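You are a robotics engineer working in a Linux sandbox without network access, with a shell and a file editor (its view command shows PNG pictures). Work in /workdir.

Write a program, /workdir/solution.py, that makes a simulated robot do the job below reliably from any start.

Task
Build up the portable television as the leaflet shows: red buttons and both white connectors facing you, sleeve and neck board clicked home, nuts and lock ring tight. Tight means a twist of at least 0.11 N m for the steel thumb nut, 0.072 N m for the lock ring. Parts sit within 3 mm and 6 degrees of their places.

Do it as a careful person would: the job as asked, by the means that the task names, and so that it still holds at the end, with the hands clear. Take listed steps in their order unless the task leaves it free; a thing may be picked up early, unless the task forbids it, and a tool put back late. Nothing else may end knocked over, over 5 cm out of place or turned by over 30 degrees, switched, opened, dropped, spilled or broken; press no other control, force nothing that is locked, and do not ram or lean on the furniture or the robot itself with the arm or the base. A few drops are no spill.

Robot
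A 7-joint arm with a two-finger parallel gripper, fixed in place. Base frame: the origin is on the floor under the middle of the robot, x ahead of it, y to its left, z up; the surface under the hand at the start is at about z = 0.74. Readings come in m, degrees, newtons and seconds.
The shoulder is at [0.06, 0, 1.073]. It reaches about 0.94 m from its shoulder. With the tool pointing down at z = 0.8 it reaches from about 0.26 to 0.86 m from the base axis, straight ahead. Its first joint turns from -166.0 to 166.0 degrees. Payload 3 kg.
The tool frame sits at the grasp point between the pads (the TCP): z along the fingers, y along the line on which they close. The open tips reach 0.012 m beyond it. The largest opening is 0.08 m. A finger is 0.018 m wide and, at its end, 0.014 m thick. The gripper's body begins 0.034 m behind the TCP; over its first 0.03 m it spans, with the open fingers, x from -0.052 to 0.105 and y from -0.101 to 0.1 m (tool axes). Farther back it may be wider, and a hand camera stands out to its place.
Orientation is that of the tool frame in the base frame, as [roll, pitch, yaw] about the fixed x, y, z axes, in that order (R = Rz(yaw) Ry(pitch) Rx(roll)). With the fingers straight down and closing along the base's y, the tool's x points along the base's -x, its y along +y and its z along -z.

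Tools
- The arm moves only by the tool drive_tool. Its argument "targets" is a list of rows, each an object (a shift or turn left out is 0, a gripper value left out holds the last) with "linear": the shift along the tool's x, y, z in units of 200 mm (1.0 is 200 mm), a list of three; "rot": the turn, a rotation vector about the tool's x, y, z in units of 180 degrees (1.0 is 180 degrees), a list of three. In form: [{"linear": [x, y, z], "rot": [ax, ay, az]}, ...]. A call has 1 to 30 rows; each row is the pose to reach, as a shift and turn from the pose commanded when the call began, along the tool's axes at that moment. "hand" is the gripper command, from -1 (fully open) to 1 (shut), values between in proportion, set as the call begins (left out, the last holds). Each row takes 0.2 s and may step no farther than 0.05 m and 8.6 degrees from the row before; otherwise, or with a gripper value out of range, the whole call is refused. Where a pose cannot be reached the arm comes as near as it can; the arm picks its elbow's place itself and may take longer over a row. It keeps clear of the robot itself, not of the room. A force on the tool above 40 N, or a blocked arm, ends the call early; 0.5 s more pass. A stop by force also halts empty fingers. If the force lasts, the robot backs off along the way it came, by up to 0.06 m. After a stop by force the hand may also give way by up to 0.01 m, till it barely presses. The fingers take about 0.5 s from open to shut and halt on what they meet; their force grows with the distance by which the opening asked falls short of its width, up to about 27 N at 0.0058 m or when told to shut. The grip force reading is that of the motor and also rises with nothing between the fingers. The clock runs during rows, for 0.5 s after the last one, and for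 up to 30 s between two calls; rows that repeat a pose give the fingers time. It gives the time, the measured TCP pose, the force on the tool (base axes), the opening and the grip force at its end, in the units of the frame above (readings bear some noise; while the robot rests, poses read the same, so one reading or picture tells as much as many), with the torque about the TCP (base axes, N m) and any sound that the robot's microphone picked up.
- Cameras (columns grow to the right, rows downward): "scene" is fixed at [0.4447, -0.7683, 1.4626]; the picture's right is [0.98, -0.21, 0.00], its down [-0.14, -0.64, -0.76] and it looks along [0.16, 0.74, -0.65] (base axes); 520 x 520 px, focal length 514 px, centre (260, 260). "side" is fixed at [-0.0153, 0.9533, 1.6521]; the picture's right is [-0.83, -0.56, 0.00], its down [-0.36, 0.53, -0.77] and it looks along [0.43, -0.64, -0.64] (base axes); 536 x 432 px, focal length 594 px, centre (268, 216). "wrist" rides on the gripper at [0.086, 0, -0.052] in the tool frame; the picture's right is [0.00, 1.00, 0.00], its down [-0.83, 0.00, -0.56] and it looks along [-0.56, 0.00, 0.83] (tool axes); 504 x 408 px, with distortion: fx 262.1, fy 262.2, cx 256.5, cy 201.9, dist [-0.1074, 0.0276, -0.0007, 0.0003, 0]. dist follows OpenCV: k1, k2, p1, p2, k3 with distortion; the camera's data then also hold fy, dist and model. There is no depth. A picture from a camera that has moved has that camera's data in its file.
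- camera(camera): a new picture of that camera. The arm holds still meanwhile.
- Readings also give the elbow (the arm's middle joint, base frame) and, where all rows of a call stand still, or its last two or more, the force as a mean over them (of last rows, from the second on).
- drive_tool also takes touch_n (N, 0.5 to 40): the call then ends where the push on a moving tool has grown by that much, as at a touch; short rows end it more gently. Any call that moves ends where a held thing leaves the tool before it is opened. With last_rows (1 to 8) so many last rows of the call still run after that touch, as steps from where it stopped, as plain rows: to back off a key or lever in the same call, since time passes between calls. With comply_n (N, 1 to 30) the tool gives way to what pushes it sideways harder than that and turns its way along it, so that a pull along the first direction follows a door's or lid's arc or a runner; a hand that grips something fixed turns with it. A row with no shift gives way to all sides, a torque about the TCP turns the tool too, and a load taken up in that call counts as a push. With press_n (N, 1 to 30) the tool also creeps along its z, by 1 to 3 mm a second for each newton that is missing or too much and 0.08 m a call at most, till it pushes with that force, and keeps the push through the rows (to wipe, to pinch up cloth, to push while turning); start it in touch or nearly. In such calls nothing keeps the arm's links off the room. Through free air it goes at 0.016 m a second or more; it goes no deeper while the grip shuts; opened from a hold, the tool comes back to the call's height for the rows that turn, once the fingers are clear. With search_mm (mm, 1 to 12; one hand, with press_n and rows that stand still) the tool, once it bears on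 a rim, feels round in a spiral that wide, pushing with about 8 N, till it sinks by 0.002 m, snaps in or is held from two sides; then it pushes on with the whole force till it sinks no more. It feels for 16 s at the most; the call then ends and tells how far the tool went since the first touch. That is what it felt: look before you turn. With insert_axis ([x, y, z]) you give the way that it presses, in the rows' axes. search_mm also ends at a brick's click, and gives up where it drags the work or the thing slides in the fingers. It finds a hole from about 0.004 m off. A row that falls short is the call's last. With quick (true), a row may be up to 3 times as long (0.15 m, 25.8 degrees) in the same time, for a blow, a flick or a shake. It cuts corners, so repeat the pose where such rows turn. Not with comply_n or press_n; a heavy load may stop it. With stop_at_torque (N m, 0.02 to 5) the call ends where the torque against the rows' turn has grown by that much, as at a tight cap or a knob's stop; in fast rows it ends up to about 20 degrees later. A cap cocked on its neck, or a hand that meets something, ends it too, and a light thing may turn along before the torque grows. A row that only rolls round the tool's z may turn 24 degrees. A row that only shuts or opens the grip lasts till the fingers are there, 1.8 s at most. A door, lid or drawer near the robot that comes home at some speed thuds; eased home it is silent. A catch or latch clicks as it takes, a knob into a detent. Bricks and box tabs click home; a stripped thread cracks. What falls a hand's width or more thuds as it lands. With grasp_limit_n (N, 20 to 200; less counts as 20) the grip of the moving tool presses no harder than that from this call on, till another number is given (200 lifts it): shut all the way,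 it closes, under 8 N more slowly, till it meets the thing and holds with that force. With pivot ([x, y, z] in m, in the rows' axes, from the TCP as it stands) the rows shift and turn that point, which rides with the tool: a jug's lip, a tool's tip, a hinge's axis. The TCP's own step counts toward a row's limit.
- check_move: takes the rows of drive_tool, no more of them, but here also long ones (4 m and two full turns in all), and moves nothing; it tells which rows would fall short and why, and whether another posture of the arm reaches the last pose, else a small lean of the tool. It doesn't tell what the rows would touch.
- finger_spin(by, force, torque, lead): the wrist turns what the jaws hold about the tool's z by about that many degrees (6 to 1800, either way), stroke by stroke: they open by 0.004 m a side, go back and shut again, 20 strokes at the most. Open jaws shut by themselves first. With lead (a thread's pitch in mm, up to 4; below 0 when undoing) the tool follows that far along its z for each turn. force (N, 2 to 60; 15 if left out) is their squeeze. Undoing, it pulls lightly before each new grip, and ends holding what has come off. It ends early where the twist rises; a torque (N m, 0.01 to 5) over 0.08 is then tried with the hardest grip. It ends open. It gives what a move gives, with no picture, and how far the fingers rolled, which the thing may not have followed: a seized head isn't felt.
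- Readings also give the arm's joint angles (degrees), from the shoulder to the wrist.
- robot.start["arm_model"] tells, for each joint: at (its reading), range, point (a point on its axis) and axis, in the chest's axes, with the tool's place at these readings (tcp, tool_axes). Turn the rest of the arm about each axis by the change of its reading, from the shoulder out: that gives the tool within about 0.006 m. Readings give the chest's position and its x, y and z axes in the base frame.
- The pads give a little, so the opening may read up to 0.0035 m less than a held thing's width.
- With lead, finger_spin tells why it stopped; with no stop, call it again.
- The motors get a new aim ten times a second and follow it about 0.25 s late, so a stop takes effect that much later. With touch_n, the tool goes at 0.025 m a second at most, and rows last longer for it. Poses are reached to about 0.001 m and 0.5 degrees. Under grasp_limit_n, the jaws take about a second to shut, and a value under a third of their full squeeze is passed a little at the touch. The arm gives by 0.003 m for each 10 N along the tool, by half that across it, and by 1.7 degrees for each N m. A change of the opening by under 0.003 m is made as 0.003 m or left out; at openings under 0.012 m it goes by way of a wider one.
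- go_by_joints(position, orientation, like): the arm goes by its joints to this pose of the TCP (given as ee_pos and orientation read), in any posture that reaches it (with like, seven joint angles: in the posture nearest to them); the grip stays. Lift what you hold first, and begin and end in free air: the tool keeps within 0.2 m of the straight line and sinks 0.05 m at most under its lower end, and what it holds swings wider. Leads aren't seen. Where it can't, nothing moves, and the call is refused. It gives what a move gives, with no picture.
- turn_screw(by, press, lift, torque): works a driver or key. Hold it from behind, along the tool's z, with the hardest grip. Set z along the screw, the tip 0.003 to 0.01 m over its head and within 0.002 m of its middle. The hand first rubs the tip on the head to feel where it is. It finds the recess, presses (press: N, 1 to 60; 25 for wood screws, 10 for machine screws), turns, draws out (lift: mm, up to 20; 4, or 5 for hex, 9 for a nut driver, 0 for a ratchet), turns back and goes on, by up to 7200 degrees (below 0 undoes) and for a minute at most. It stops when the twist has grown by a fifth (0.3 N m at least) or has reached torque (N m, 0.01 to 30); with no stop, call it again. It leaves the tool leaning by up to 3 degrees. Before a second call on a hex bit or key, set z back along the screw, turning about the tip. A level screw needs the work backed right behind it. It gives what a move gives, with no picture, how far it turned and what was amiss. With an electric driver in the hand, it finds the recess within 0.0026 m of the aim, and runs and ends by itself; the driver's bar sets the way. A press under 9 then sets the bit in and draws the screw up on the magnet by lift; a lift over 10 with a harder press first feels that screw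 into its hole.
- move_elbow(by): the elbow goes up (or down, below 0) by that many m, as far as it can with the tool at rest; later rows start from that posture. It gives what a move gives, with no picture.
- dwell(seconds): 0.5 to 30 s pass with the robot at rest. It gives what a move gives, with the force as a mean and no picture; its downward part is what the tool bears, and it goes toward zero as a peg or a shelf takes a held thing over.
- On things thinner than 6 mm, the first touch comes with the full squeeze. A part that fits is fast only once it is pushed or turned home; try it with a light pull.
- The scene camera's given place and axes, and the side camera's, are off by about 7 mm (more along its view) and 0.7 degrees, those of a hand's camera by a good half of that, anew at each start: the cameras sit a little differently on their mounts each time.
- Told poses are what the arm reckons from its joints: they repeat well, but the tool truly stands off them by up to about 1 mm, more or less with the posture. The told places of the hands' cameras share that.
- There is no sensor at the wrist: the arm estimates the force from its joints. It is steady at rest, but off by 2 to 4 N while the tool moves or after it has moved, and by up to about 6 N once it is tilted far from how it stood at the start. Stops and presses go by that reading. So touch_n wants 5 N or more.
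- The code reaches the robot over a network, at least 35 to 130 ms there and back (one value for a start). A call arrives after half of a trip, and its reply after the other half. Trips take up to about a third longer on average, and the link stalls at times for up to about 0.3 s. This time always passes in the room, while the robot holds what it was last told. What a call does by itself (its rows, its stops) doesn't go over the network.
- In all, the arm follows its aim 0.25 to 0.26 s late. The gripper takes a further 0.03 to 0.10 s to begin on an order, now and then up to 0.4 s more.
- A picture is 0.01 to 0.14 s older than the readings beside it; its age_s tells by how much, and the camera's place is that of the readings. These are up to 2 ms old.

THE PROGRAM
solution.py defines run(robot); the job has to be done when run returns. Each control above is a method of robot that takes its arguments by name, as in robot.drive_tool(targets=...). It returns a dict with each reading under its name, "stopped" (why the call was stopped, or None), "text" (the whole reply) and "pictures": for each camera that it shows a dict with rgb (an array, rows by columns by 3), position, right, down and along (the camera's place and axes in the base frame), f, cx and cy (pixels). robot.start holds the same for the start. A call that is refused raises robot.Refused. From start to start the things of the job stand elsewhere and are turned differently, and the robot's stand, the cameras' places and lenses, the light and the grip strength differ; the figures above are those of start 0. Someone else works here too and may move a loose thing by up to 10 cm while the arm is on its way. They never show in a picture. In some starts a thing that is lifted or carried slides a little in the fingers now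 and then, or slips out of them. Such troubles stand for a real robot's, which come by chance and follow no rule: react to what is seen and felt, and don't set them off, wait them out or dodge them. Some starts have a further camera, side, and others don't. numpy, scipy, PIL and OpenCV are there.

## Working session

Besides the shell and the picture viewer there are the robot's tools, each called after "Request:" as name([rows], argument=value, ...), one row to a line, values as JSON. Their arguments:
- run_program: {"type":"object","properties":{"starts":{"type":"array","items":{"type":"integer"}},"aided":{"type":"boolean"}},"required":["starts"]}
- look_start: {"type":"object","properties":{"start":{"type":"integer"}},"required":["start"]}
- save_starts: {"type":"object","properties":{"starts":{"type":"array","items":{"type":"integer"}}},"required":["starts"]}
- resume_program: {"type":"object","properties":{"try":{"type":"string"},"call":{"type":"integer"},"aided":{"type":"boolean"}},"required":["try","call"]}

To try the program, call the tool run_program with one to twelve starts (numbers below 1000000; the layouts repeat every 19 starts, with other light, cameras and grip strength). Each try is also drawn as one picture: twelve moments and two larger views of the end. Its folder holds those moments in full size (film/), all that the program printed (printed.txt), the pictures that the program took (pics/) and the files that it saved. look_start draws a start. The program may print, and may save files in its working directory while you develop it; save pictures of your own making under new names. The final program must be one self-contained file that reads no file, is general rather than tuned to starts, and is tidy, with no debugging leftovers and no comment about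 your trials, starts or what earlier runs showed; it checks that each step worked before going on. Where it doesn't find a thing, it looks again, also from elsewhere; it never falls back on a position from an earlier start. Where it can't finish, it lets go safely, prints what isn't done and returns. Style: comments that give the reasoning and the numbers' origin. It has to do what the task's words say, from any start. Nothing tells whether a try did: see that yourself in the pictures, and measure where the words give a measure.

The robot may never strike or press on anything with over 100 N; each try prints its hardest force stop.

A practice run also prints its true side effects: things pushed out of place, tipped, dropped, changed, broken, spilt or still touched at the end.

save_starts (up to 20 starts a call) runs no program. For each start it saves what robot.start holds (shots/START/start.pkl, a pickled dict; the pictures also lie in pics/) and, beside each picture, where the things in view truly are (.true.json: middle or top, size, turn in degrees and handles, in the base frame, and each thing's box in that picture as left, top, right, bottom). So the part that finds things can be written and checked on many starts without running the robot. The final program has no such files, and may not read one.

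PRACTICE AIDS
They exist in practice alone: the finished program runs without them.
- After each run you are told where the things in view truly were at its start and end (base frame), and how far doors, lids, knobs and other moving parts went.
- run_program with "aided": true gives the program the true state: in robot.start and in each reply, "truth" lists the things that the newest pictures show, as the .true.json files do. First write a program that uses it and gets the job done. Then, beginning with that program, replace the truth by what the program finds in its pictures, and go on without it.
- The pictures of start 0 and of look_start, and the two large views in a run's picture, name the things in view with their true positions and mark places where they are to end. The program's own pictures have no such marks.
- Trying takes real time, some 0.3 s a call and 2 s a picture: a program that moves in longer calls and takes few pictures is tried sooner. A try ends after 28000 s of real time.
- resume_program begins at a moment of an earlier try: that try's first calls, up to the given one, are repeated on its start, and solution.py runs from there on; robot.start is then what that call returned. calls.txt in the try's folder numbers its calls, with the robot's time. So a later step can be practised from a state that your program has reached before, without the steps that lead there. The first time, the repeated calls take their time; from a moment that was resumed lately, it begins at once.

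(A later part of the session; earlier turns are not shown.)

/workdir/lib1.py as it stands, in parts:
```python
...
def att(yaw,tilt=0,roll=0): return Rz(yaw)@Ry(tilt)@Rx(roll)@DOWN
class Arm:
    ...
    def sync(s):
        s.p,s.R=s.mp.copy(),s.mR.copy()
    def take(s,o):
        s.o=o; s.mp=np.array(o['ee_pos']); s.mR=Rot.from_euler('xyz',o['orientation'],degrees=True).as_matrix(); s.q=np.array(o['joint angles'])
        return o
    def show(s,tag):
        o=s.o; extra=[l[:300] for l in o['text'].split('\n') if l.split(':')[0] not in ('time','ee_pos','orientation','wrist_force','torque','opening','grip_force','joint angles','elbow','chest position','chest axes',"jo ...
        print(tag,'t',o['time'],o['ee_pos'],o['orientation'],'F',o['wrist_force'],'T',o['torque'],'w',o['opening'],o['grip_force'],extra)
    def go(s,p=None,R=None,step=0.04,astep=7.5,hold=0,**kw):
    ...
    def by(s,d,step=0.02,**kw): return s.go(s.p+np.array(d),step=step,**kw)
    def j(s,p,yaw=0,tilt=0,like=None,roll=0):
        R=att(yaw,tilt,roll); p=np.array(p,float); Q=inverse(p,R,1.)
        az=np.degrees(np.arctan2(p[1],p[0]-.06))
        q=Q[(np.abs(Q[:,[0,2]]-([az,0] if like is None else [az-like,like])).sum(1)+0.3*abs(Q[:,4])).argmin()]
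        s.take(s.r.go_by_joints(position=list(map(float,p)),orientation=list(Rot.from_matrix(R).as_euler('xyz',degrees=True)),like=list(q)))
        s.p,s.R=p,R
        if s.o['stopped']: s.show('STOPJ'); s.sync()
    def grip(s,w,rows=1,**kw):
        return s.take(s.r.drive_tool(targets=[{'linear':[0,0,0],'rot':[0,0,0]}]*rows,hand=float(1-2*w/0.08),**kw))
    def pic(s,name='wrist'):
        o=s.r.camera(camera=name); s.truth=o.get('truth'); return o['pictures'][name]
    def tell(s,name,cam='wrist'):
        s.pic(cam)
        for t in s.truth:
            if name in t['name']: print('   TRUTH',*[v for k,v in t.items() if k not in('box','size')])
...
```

Request:
run_program(starts=[11], aided=true)

```text
start 11: the program ran to its end; ended at 58 s after 49 calls; force stops 0; side effects: none; picture: runs/010_start11/film.png
truly, at the start (base frame, m): oval speaker middle [0.723, 0.158, 0.754], turned -171.0 degrees; button board middle [0.711, -0.37, 0.768], turned -90.0 degrees; degaussing loop middle [0.54, 0.203, 0.744], turned 99.0 degrees; deflection yoke middle [0.711, 0.295, 0.766], turned 142.0 degrees; yoke clamp middle [0.772, -0.141, 0.745], turned 47.0 degrees; purity ring middle [0.635, -0.41, 0.761], turned -90.0 degrees; purity ring middle [0.555, -0.34, 0.761], turned -90.0 degrees; four-pole ring middle [0.555, -0.48, 0.761], turned -90.0 degrees; four-pole ring middle [0.635, -0.34, 0.761], turned -90.0 degrees; six-pole ring middle [0.555, -0.41, 0.761], turned -90.0 degrees; six-pole ring middle [0.635, -0.48, 0.761], turned -90.0 degrees; steel thumb nut middle [0.637, -0.297, 0.748], turned 34.0 degrees; steel thumb nut middle [0.77, -0.213, 0.748], turned -143.0 degrees; magnet sleeve middle [0.626, -0.538, 0.755],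 turned 9.0 degrees; lock ring middle [0.763, -0.395, 0.745], turned -57.0 degrees; neck board middle [0.79, -0.002, 0.751], turned -43.0 degrees
truly, at the end (base frame, m): oval speaker middle [0.813, 0.165, 0.754], turned -168.0 degrees; button board middle [0.535, -0.08, 0.764], turned -90.0 degrees; degaussing loop middle [0.54, 0.203, 0.744], turned 99.0 degrees; deflection yoke middle [0.711, 0.295, 0.766], turned 142.0 degrees; yoke clamp middle [0.772, -0.141, 0.745], turned 47.0 degrees; purity ring middle [0.635, -0.41, 0.761], turned -90.0 degrees; purity ring middle [0.555, -0.34, 0.761], turned -90.0 degrees; four-pole ring middle [0.555, -0.48, 0.761], turned -90.0 degrees; four-pole ring middle [0.635, -0.34, 0.761], turned -90.0 degrees; six-pole ring middle [0.555, -0.41, 0.761], turned -90.0 degrees; six-pole ring middle [0.635, -0.48, 0.761], turned -90.0 degrees; steel thumb nut middle [0.576, -0.225, 0.767], turned -27.0 degrees; steel thumb nut middle [0.77, -0.213, 0.748], turned -143.0 degrees; magnet sleeve middle [0.626, -0.538, 0.755], turned 9.0 degrees; lock ring middle [0.763, -0.395, 0.745], turned -57.0 degrees; neck board middle [0.79, -0.002, 0.751], turned -43.0 degrees
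grip t 7.0 [0.7107, -0.3702, 0.7832] [-179.8, -0.1, 180.0] F [-1.0, 1.4, -1.5] T [-0.21, -0.12, 0.11] w 0.0597 17.3 []
   TRUTH button board [0.711, -0.37, 0.818] -90.0 2 [0.798, 0.839]
   TRUTH button board [0.534, -0.079, 0.787] -90.0 2 [0.767, 0.807]
above t 15.0 [0.534, -0.0793, 0.8021] [-179.8, 0.0, 180.0] F [0.2, -0.2, -1.8] T [0.03, -0.04, 0.18] w 0.0597 17.5 []
down t 17.0 [0.5343, -0.0799, 0.7901] [179.9, 0.7, -179.9] F [0.0, -1.3, -1.4] T [0.18, 0.03, 0.0] w 0.0597 17.6 ["stopped in row 7: the force on the tool changed by as much as was asked; the commanded pose now lies on the row's line, as far along as the tool got"]
   TRUTH button board [0.535, -0.08, 0.775] -90.0 2 [0.755, 0.795]
   TRUTH button board [0.535, -0.08, 0.764] -90.0 3 [0.744, 0.784]
   TRUTH oval speaker [0.813, 0.165, 0.754] -168.0 0 [0.74, 0.768]
   TRUTH oval speaker [0.813, 0.165, 0.754] -168.0 0 [0.74, 0.768]
above t 37.9 [0.6248, -0.225, 0.7879] [179.9, -0.1, -90.0] F [-0.3, 1.9, -1.3] T [-0.33, 0.08, 0.14] w 0.0 22.7 []
down t 40.0 [0.625, -0.2251, 0.7684] [179.9, -0.1, -90.0] F [-1.2, 0.4, -0.7] T [0.0, -0.11, 0.28] w 0.0 22.6 []
   TRUTH oval speaker [0.813, 0.165, 0.754] -168.0 0 [0.74, 0.768]
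   TRUTH oval speaker [0.813, 0.165, 0.754] -168.0 0 [0.74, 0.768]
nut t 46.7 [0.637, -0.2972, 0.7574] [179.9, 0.0, -90.1] F [-0.3, 1.6, -0.4] T [-0.33, 0.02, 0.17] w 0.0172 28.2 []
   TRUTH steel thumb nut [0.637, -0.297, 0.748] 34.0 0 [0.74, 0.756]
   TRUTH steel thumb nut [0.77, -0.213, 0.748] -143.0 0 [0.74, 0.756]
   TRUTH steel thumb nut [0.576, -0.224, 0.771] 34.0 0 [0.763, 0.779]
   TRUTH steel thumb nut [0.77, -0.213, 0.748] -143.0 0 [0.74, 0.756]
above t 50.1 [0.5759, -0.2247, 0.7803] [179.9, 0.0, -90.1] F [-0.3, 1.8, -2.4] T [-0.31, 0.01, 0.11] w 0.0172 29.0 []
down t 51.5 [0.5756, -0.2251, 0.7759] [179.9, 0.0, -90.0] F [-0.9, 1.8, -1.3] T [-0.25, -0.24, 0.03] w 0.0172 29.4 ["stopped in row 4: the force on the tool changed by as much as was asked; the commanded pose now lies on the row's line, as far along as the tool got"]
   TRUTH steel thumb nut [0.576, -0.225, 0.767] 33.0 0 [0.759, 0.775]
   TRUTH steel thumb nut [0.77, -0.213, 0.748] -143.0 0 [0.74, 0.756]
spin t 57.4 [0.5752, -0.2249, 0.7757] [179.8, 0.1, -150.0] F [0.1, -0.1, -2.0] T [0.09, -0.03, 0.12] w 0.0284 0.2 ['fingers rolled: 60.0', 'strokes: 1']
   TRUTH steel thumb nut [0.576, -0.225, 0.767] -27.0 0 [0.759, 0.775]
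   TRUTH steel thumb nut [0.77, -0.213, 0.748] -143.0 0 [0.74, 0.756]
```

```bash
cd /workdir; R=$(ls -d runs/*_start11 | tail -1); echo $R; cat $R/printed.txt | head -n 6; ls $R/pics | grep wrist.png | tr '\n' ' '; tail -4 $R/calls.txt
```

```text
runs/010_start11
grip t 7.0 [0.7107, -0.3702, 0.7832] [-179.8, -0.1, 180.0] F [-1.0, 1.4, -1.5] T [-0.21, -0.12, 0.11] w 0.0597 17.3 []
   TRUTH button board [0.711, -0.37, 0.818] -90.0 2 [0.798, 0.839]
   TRUTH button board [0.534, -0.079, 0.787] -90.0 2 [0.767, 0.807]
above t 15.0 [0.534, -0.0793, 0.8021] [-179.8, 0.0, 180.0] F [0.2, -0.2, -1.8] T [0.03, -0.04, 0.18] w 0.0597 17.5 []
down t 17.0 [0.5343, -0.0799, 0.7901] [179.9, 0.7, -179.9] F [0.0, -1.3, -1.4] T [0.18, 0.03, 0.0] w 0.0597 17.6 ["stopped in row 7: the force on the tool changed by as much as was asked; the commanded pose now lies on the row's line, as far along as the tool got"]
   TRUTH button board [0.535, -0.08, 0.775] -90.0 2 [0.755, 0.795]
000_wrist.png 006_wrist.png 008_wrist.png 014_wrist.png 017_wrist.png 021_wrist.png 030_wrist.png 036_wrist.png 038_wrist.png 042_wrist.png 046_wrist.png 049_wrist.png 053_wrist.png 055_wrist.png 058_wrist.png 46 51.5 s drive_tool
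47 51.6 s camera
48 57.4 s finger_spin
49 57.5 s camera
```

```bash
cd /workdir
grep -n "" runs/010_start11/calls.txt | sed -n 17,24p
cat > solution.py <<'E'
exec(open('/workdir/lib1.py').read())
N=np.array([0.625,-0.08,0])
def run(robot):
    a=Arm(robot)
    a.j([0.80,0.165,0.95],0); a.tell('speaker'); t=[t for t in a.truth if 'speaker' in t['name']][0]; x,y,_=t['centre']
    a.j([x,y,0.83],t['yaw']+180,-8); a.go([x,y,0.80],hand=-0.3); a.go([x,y,0.767])
    a.grip(0,grasp_limit_n=200); a.by([0,0,0.05],0.01); a.tell('speaker')
    a.go([0.70,0.158,1.05]); a.j([0.625,-0.225,1.05],90,-8,like=25); a.go([0.625,-0.225,0.80]); a.go([0.625,-0.225,0.788]); a.tell('speaker'); a.show('above')
    a.by([0,0,-0.02],0.003,touch_n=6); a.show('down'); a.tell('speaker')
    a.grip(0.045); a.by([0,0,0.06]); a.tell('speaker')
    a.j([0.637,-0.297,0.83],90,like=20); a.grip(0.03); a.go([0.637,-0.297,0.757]); a.pic(); a.grip(0); a.show('nut')
    a.by([0,0,0.05]); a.j([0.576,-0.225,0.81],115,like=25); a.go([0.576,-0.225,0.78])
    a.by([0,0,-0.015],0.002,touch_n=6); a.show('down'); a.tell('nut')
    for k in range(8):
        a.take(robot.finger_spin(by=80,lead=0.8)); a.show('spin'); a.sync(); a.tell('nut')
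        a.go([0.576,-0.225,a.p[2]],att(115))
E
sed -i 's/t\[.yaw.\]+180,-8)/t["yaw"]+180,0)/; s/90,-8,like/90,0,like/' solution.py; sed -i 's/a.j(\[0.80,0.165,0.95\],0)/a.j([0.76,0.165,0.95],0)/' solution.py
```

```text
17:17 20.0 s drive_tool
18:18 20.1 s camera
19:19 21.9 s drive_tool
20:20 24.2 s go_by_joints
21:21 26.1 s drive_tool
22:22 26.9 s drive_tool
23:23 28.0 s drive_tool
24:24 29.8 s drive_tool
```

Request:
resume_program(try="010_start11", call=20, aided=true)

```text
start 11: the program ran to its end; ended at 133 s after 52 calls; force stops 0; side effects: none; picture: runs/011_start11/film.png
truly, at the start (base frame, m): oval speaker middle [0.723, 0.158, 0.754], turned -171.0 degrees; button board middle [0.711, -0.37, 0.768], turned -90.0 degrees; degaussing loop middle [0.54, 0.203, 0.744], turned 99.0 degrees; deflection yoke middle [0.711, 0.295, 0.766], turned 142.0 degrees; yoke clamp middle [0.772, -0.141, 0.745], turned 47.0 degrees; purity ring middle [0.635, -0.41, 0.761], turned -90.0 degrees; purity ring middle [0.555, -0.34, 0.761], turned -90.0 degrees; four-pole ring middle [0.555, -0.48, 0.761], turned -90.0 degrees; four-pole ring middle [0.635, -0.34, 0.761], turned -90.0 degrees; six-pole ring middle [0.555, -0.41, 0.761], turned -90.0 degrees; six-pole ring middle [0.635, -0.48, 0.761], turned -90.0 degrees; steel thumb nut middle [0.637, -0.297, 0.748], turned 34.0 degrees; steel thumb nut middle [0.77, -0.213, 0.748], turned -143.0 degrees; magnet sleeve middle [0.626, -0.538, 0.755], turned 9.0 degrees; lock ring middle [0.763, -0.395, 0.745], turned -57.0 degrees; neck board middle [0.79, -0.002, 0.751], turned -43.0 degrees
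truly, at the end (base frame, m): oval speaker middle [0.813, 0.164, 0.754], turned -169.0 degrees; button board middle [0.535, -0.08, 0.764], turned -90.0 degrees; degaussing loop middle [0.54, 0.203, 0.744], turned 99.0 degrees; deflection yoke middle [0.711, 0.295, 0.766], turned 142.0 degrees; yoke clamp middle [0.772, -0.141, 0.745], turned 47.0 degrees; purity ring middle [0.635, -0.41, 0.761], turned -90.0 degrees; purity ring middle [0.555, -0.34, 0.761], turned -90.0 degrees; four-pole ring middle [0.555, -0.48, 0.761], turned -90.0 degrees; four-pole ring middle [0.635, -0.34, 0.761], turned -90.0 degrees; six-pole ring middle [0.555, -0.41, 0.761], turned -90.0 degrees; six-pole ring middle [0.635, -0.48, 0.761], turned -90.0 degrees; steel thumb nut middle [0.576, -0.225, 0.765], turned 171.0 degrees; steel thumb nut middle [0.77, -0.213, 0.748], turned -143.0 degrees; magnet sleeve middle [0.626, -0.538, 0.755], turned 9.0 degrees; lock ring middle [0.763, -0.395, 0.745], turned -57.0 degrees; neck board middle [0.79, -0.002, 0.751], turned -43.0 degrees
  TRUTH steel thumb nut [0.575, -0.225, 0.767] 59.0 0 [0.759, 0.775]
   TRUTH steel thumb nut [0.77, -0.213, 0.748] -143.0 0 [0.74, 0.756]
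spin t 59.9 [0.5749, -0.2246, 0.7753] [-179.8, 0.1, -145.0] F [-1.0, -2.0, 0.2] T [0.26, 0.1, 0.15] w 0.0284 0.1 ['fingers rolled: 80.0', 'strokes: 2']
   TRUTH steel thumb nut [0.575, -0.225, 0.767] -21.0 0 [0.759, 0.775]
   TRUTH steel thumb nut [0.77, -0.213, 0.748] -143.0 0 [0.74, 0.756]
spin t 69.7 [0.5751, -0.2251, 0.7753] [179.6, 0.0, -145.1] F [-2.1, -0.9, -1.5] T [0.17, -0.13, 0.11] w 0.0279 0.0 ['fingers rolled: 80.0', 'strokes: 2']
   TRUTH steel thumb nut [0.576, -0.225, 0.766] -104.0 0 [0.758, 0.774]
   TRUTH steel thumb nut [0.77, -0.213, 0.748] -143.0 0 [0.74, 0.756]
spin t 79.6 [0.5751, -0.2252, 0.7757] [-179.9, -0.1, -144.7] F [0.4, 1.2, -1.7] T [-0.01, 0.1, 0.17] w 0.0279 0.1 ['fingers rolled: 80.0', 'strokes: 2']
   TRUTH steel thumb nut [0.576, -0.225, 0.766] 178.0 0 [0.758, 0.774]
   TRUTH steel thumb nut [0.77, -0.213, 0.748] -143.0 0 [0.74, 0.756]
spin t 89.7 [0.5759, -0.225, 0.7755] [-180.0, 0.1, -145.2] F [-2.3, 0.8, -1.4] T [0.0, -0.23, 0.18] w 0.0279 0.1 ['fingers rolled: 80.0', 'strokes: 2']
   TRUTH steel thumb nut [0.576, -0.225, 0.766] 105.0 0 [0.758, 0.774]
   TRUTH steel thumb nut [0.77, -0.213, 0.748] -143.0 0 [0.74, 0.756]
spin t 100.0 [0.5761, -0.2241, 0.7753] [-179.8, 0.0, -145.1] F [-1.6, -1.7, -2.2] T [0.2, -0.12, 0.23] w 0.0279 0.3 ['fingers rolled: 80.0', 'strokes: 2']
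   TRUTH steel thumb nut [0.576, -0.225, 0.766] 33.0 0 [0.758, 0.774]
   TRUTH steel thumb nut [0.77, -0.213, 0.748] -143.0 0 [0.74, 0.756]
spin t 109.8 [0.575, -0.2251, 0.7755] [179.9, -0.1, -144.9] F [-0.5, 1.8, -1.9] T [-0.02, -0.12, 0.25] w 0.0279 0.0 ['fingers rolled: 80.0', 'strokes: 2']
   TRUTH steel thumb nut [0.576, -0.225, 0.766] -38.0 0 [0.758, 0.774]
   TRUTH steel thumb nut [0.77, -0.213, 0.748] -143.0 0 [0.74, 0.756]
spin t 119.9 [0.5752, -0.2249, 0.7747] [179.8, 0.1, -145.2] F [-1.6, 1.2, -1.5] T [-0.08, -0.17, 0.26] w 0.0279 0.1 ['fingers rolled: 80.0', 'strokes: 2']
   TRUTH steel thumb nut [0.576, -0.225, 0.766] -110.0 0 [0.758, 0.774]
   TRUTH steel thumb nut [0.77, -0.213, 0.748] -143.0 0 [0.74, 0.756]
spin t 129.7 [0.5747, -0.2253, 0.7748] [-180.0, -0.2, -144.9] F [-0.3, 0.2, -0.2] T [0.03, -0.05, 0.35] w 0.0281 0.1 ['fingers rolled: 80.0', 'strokes: 2']
   TRUTH steel thumb nut [0.576, -0.225, 0.765] 171.0 0 [0.757, 0.773]
   TRUTH steel thumb nut [0.77, -0.213, 0.748] -143.0 0 [0.74, 0.756]
```

```bash
cd /workdir && ls -la && cat lib1.py && cat solution.py
```

```text
total 68
drwxr-xr-x  7 agent agent 4096 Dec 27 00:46 .
drwxr-xr-x 22 root  root  4096 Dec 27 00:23 ..
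-rw-r--r--  1 agent agent 3402 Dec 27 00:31 ba.py
-rw-r--r--  1 agent agent 1192 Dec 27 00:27 geo.py
-rw-r--r--  1 agent agent 2416 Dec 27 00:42 kin.py
-rw-r--r--  1 agent agent 2038 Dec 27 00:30 lib0.py
-rw-r--r--  1 agent agent 3005 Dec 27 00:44 lib1.py
-rw-r--r--  1 agent agent 1266 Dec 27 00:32 meas.py
-rw-r--r--  1 agent agent  847 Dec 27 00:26 montage.py
drwxr-xr-x  2 agent agent 4096 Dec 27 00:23 pics
-rw-r--r--  1 agent agent  515 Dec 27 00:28 rect.py
drwxr-xr-x 11 agent agent 4096 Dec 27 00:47 runs
drwxr-xr-x 27 agent agent 4096 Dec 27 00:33 shots
-rw-r--r--  1 agent agent 1093 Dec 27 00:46 solution.py
drwxr-xr-x  3 agent agent 4096 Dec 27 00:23 start0
drwxr-xr-x  2 agent agent 4096 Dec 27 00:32 tmp
import numpy as np, cv2, time
from scipy.spatial.transform import Rotation as Rot
np.set_printoptions(precision=4,suppress=True,linewidth=200)
def Rz(a): return Rot.from_euler('z',a,degrees=True).as_matrix()
def Ry(a): return Rot.from_euler('y',a,degrees=True).as_matrix()
def Rx(a): return Rot.from_euler('x',a,degrees=True).as_matrix()
DOWN=np.diag([-1.,1,-1]); CAM=np.array([0.086,0,-0.052]); UP=np.array([0,0,1.])
def att(yaw,tilt=0,roll=0): return Rz(yaw)@Ry(tilt)@Rx(roll)@DOWN
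class Arm:
    def __init__(s,robot):
        s.r=robot; s.take(robot.start); s.sync()
    def sync(s):
        s.p,s.R=s.mp.copy(),s.mR.copy()
    def take(s,o):
        s.o=o; s.mp=np.array(o['ee_pos']); s.mR=Rot.from_euler('xyz',o['orientation'],degrees=True).as_matrix(); s.q=np.array(o['joint angles'])
        return o
    def show(s,tag):
        o=s.o; extra=[l[:300] for l in o['text'].split('\n') if l.split(':')[0] not in ('time','ee_pos','orientation','wrist_force','torque','opening','grip_force','joint angles','elbow','chest position','chest axes',"joints allow a turn about the tool's z of",'truth','mean force')]
        print(tag,'t',o['time'],o['ee_pos'],o['orientation'],'F',o['wrist_force'],'T',o['torque'],'w',o['opening'],o['grip_force'],extra)
    def go(s,p=None,R=None,step=0.04,astep=7.5,hold=0,**kw):
        p=s.p.copy() if p is None else np.array(p,float); R=s.R if R is None else R
        d=p-s.p; rv=Rot.from_matrix(s.R.T@R).as_rotvec()
        n=max(1,int(np.ceil(max(np.linalg.norm(d)/step,np.degrees(np.linalg.norm(rv))/astep))))
        rows=[{'linear':list(s.R.T@d*k/n/0.2),'rot':list(rv*k/n/np.pi)} for k in range(1,n+1)]
        o=s.take(s.r.drive_tool(targets=rows+[rows[-1]]*hold,**kw))
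        if "on the row's line" in o['text'] and d@d>1e-8:
            s.p=s.p+d*((s.mp-s.p)@d)/(d@d)
        elif o['stopped'] or 'out of reach' in o['text'] or 'press_n' in kw: s.sync(); s.show('STOP')
        else: s.p,s.R=p,R
        return o
    def by(s,d,step=0.02,**kw): return s.go(s.p+np.array(d),step=step,**kw)
    def j(s,p,yaw=0,tilt=0,like=None,roll=0):
        R=att(yaw,tilt,roll); p=np.array(p,float); Q=inverse(p,R,1.)
        az=np.degrees(np.arctan2(p[1],p[0]-.06))
        q=Q[(np.abs(Q[:,[0,2]]-([az,0] if like is None else [az-like,like])).sum(1)+0.3*abs(Q[:,4])).argmin()]
        s.take(s.r.go_by_joints(position=list(map(float,p)),orientation=list(Rot.from_matrix(R).as_euler('xyz',degrees=True)),like=list(q)))
        s.p,s.R=p,R
        if s.o['stopped']: s.show('STOPJ'); s.sync()
    def grip(s,w,rows=1,**kw):
        return s.take(s.r.drive_tool(targets=[{'linear':[0,0,0],'rot':[0,0,0]}]*rows,hand=float(1-2*w/0.08),**kw))
    def pic(s,name='wrist'):
        o=s.r.camera(camera=name); s.truth=o.get('truth'); return o['pictures'][name]
    def tell(s,name,cam='wrist'):
        s.pic(cam)
        for t in s.truth:
            if name in t['name']: print('   TRUTH',*[v for k,v in t.items() if k not in('box','size')])
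exec(open('/workdir/kin.py').read())
exec(open('/workdir/lib1.py').read())
N=np.array([0.625,-0.08,0])
def run(robot):
    a=Arm(robot)
    a.j([0.76,0.165,0.95],0); a.tell('speaker'); t=[t for t in a.truth if 'speaker' in t['name']][0]; x,y,_=t['centre']
    a.j([x,y,0.83],t["yaw"]+180,0); a.go([x,y,0.80],hand=-0.3); a.go([x,y,0.767])
    a.grip(0,grasp_limit_n=200); a.by([0,0,0.05],0.01); a.tell('speaker')
    a.go([0.70,0.158,1.05]); a.j([0.625,-0.225,1.05],90,0,like=25); a.go([0.625,-0.225,0.80]); a.go([0.625,-0.225,0.788]); a.tell('speaker'); a.show('above')
    a.by([0,0,-0.02],0.003,touch_n=6); a.show('down'); a.tell('speaker')
    a.grip(0.045); a.by([0,0,0.06]); a.tell('speaker')
    a.j([0.637,-0.297,0.83],90,like=20); a.grip(0.03); a.go([0.637,-0.297,0.757]); a.pic(); a.grip(0); a.show('nut')
    a.by([0,0,0.05]); a.j([0.576,-0.225,0.81],115,like=25); a.go([0.576,-0.225,0.78])
    a.by([0,0,-0.015],0.002,touch_n=6); a.show('down'); a.tell('nut')
    for k in range(8):
        a.take(robot.finger_spin(by=80,lead=0.8)); a.show('spin'); a.sync(); a.tell('nut')
        a.go([0.576,-0.225,a.p[2]],att(115))
```

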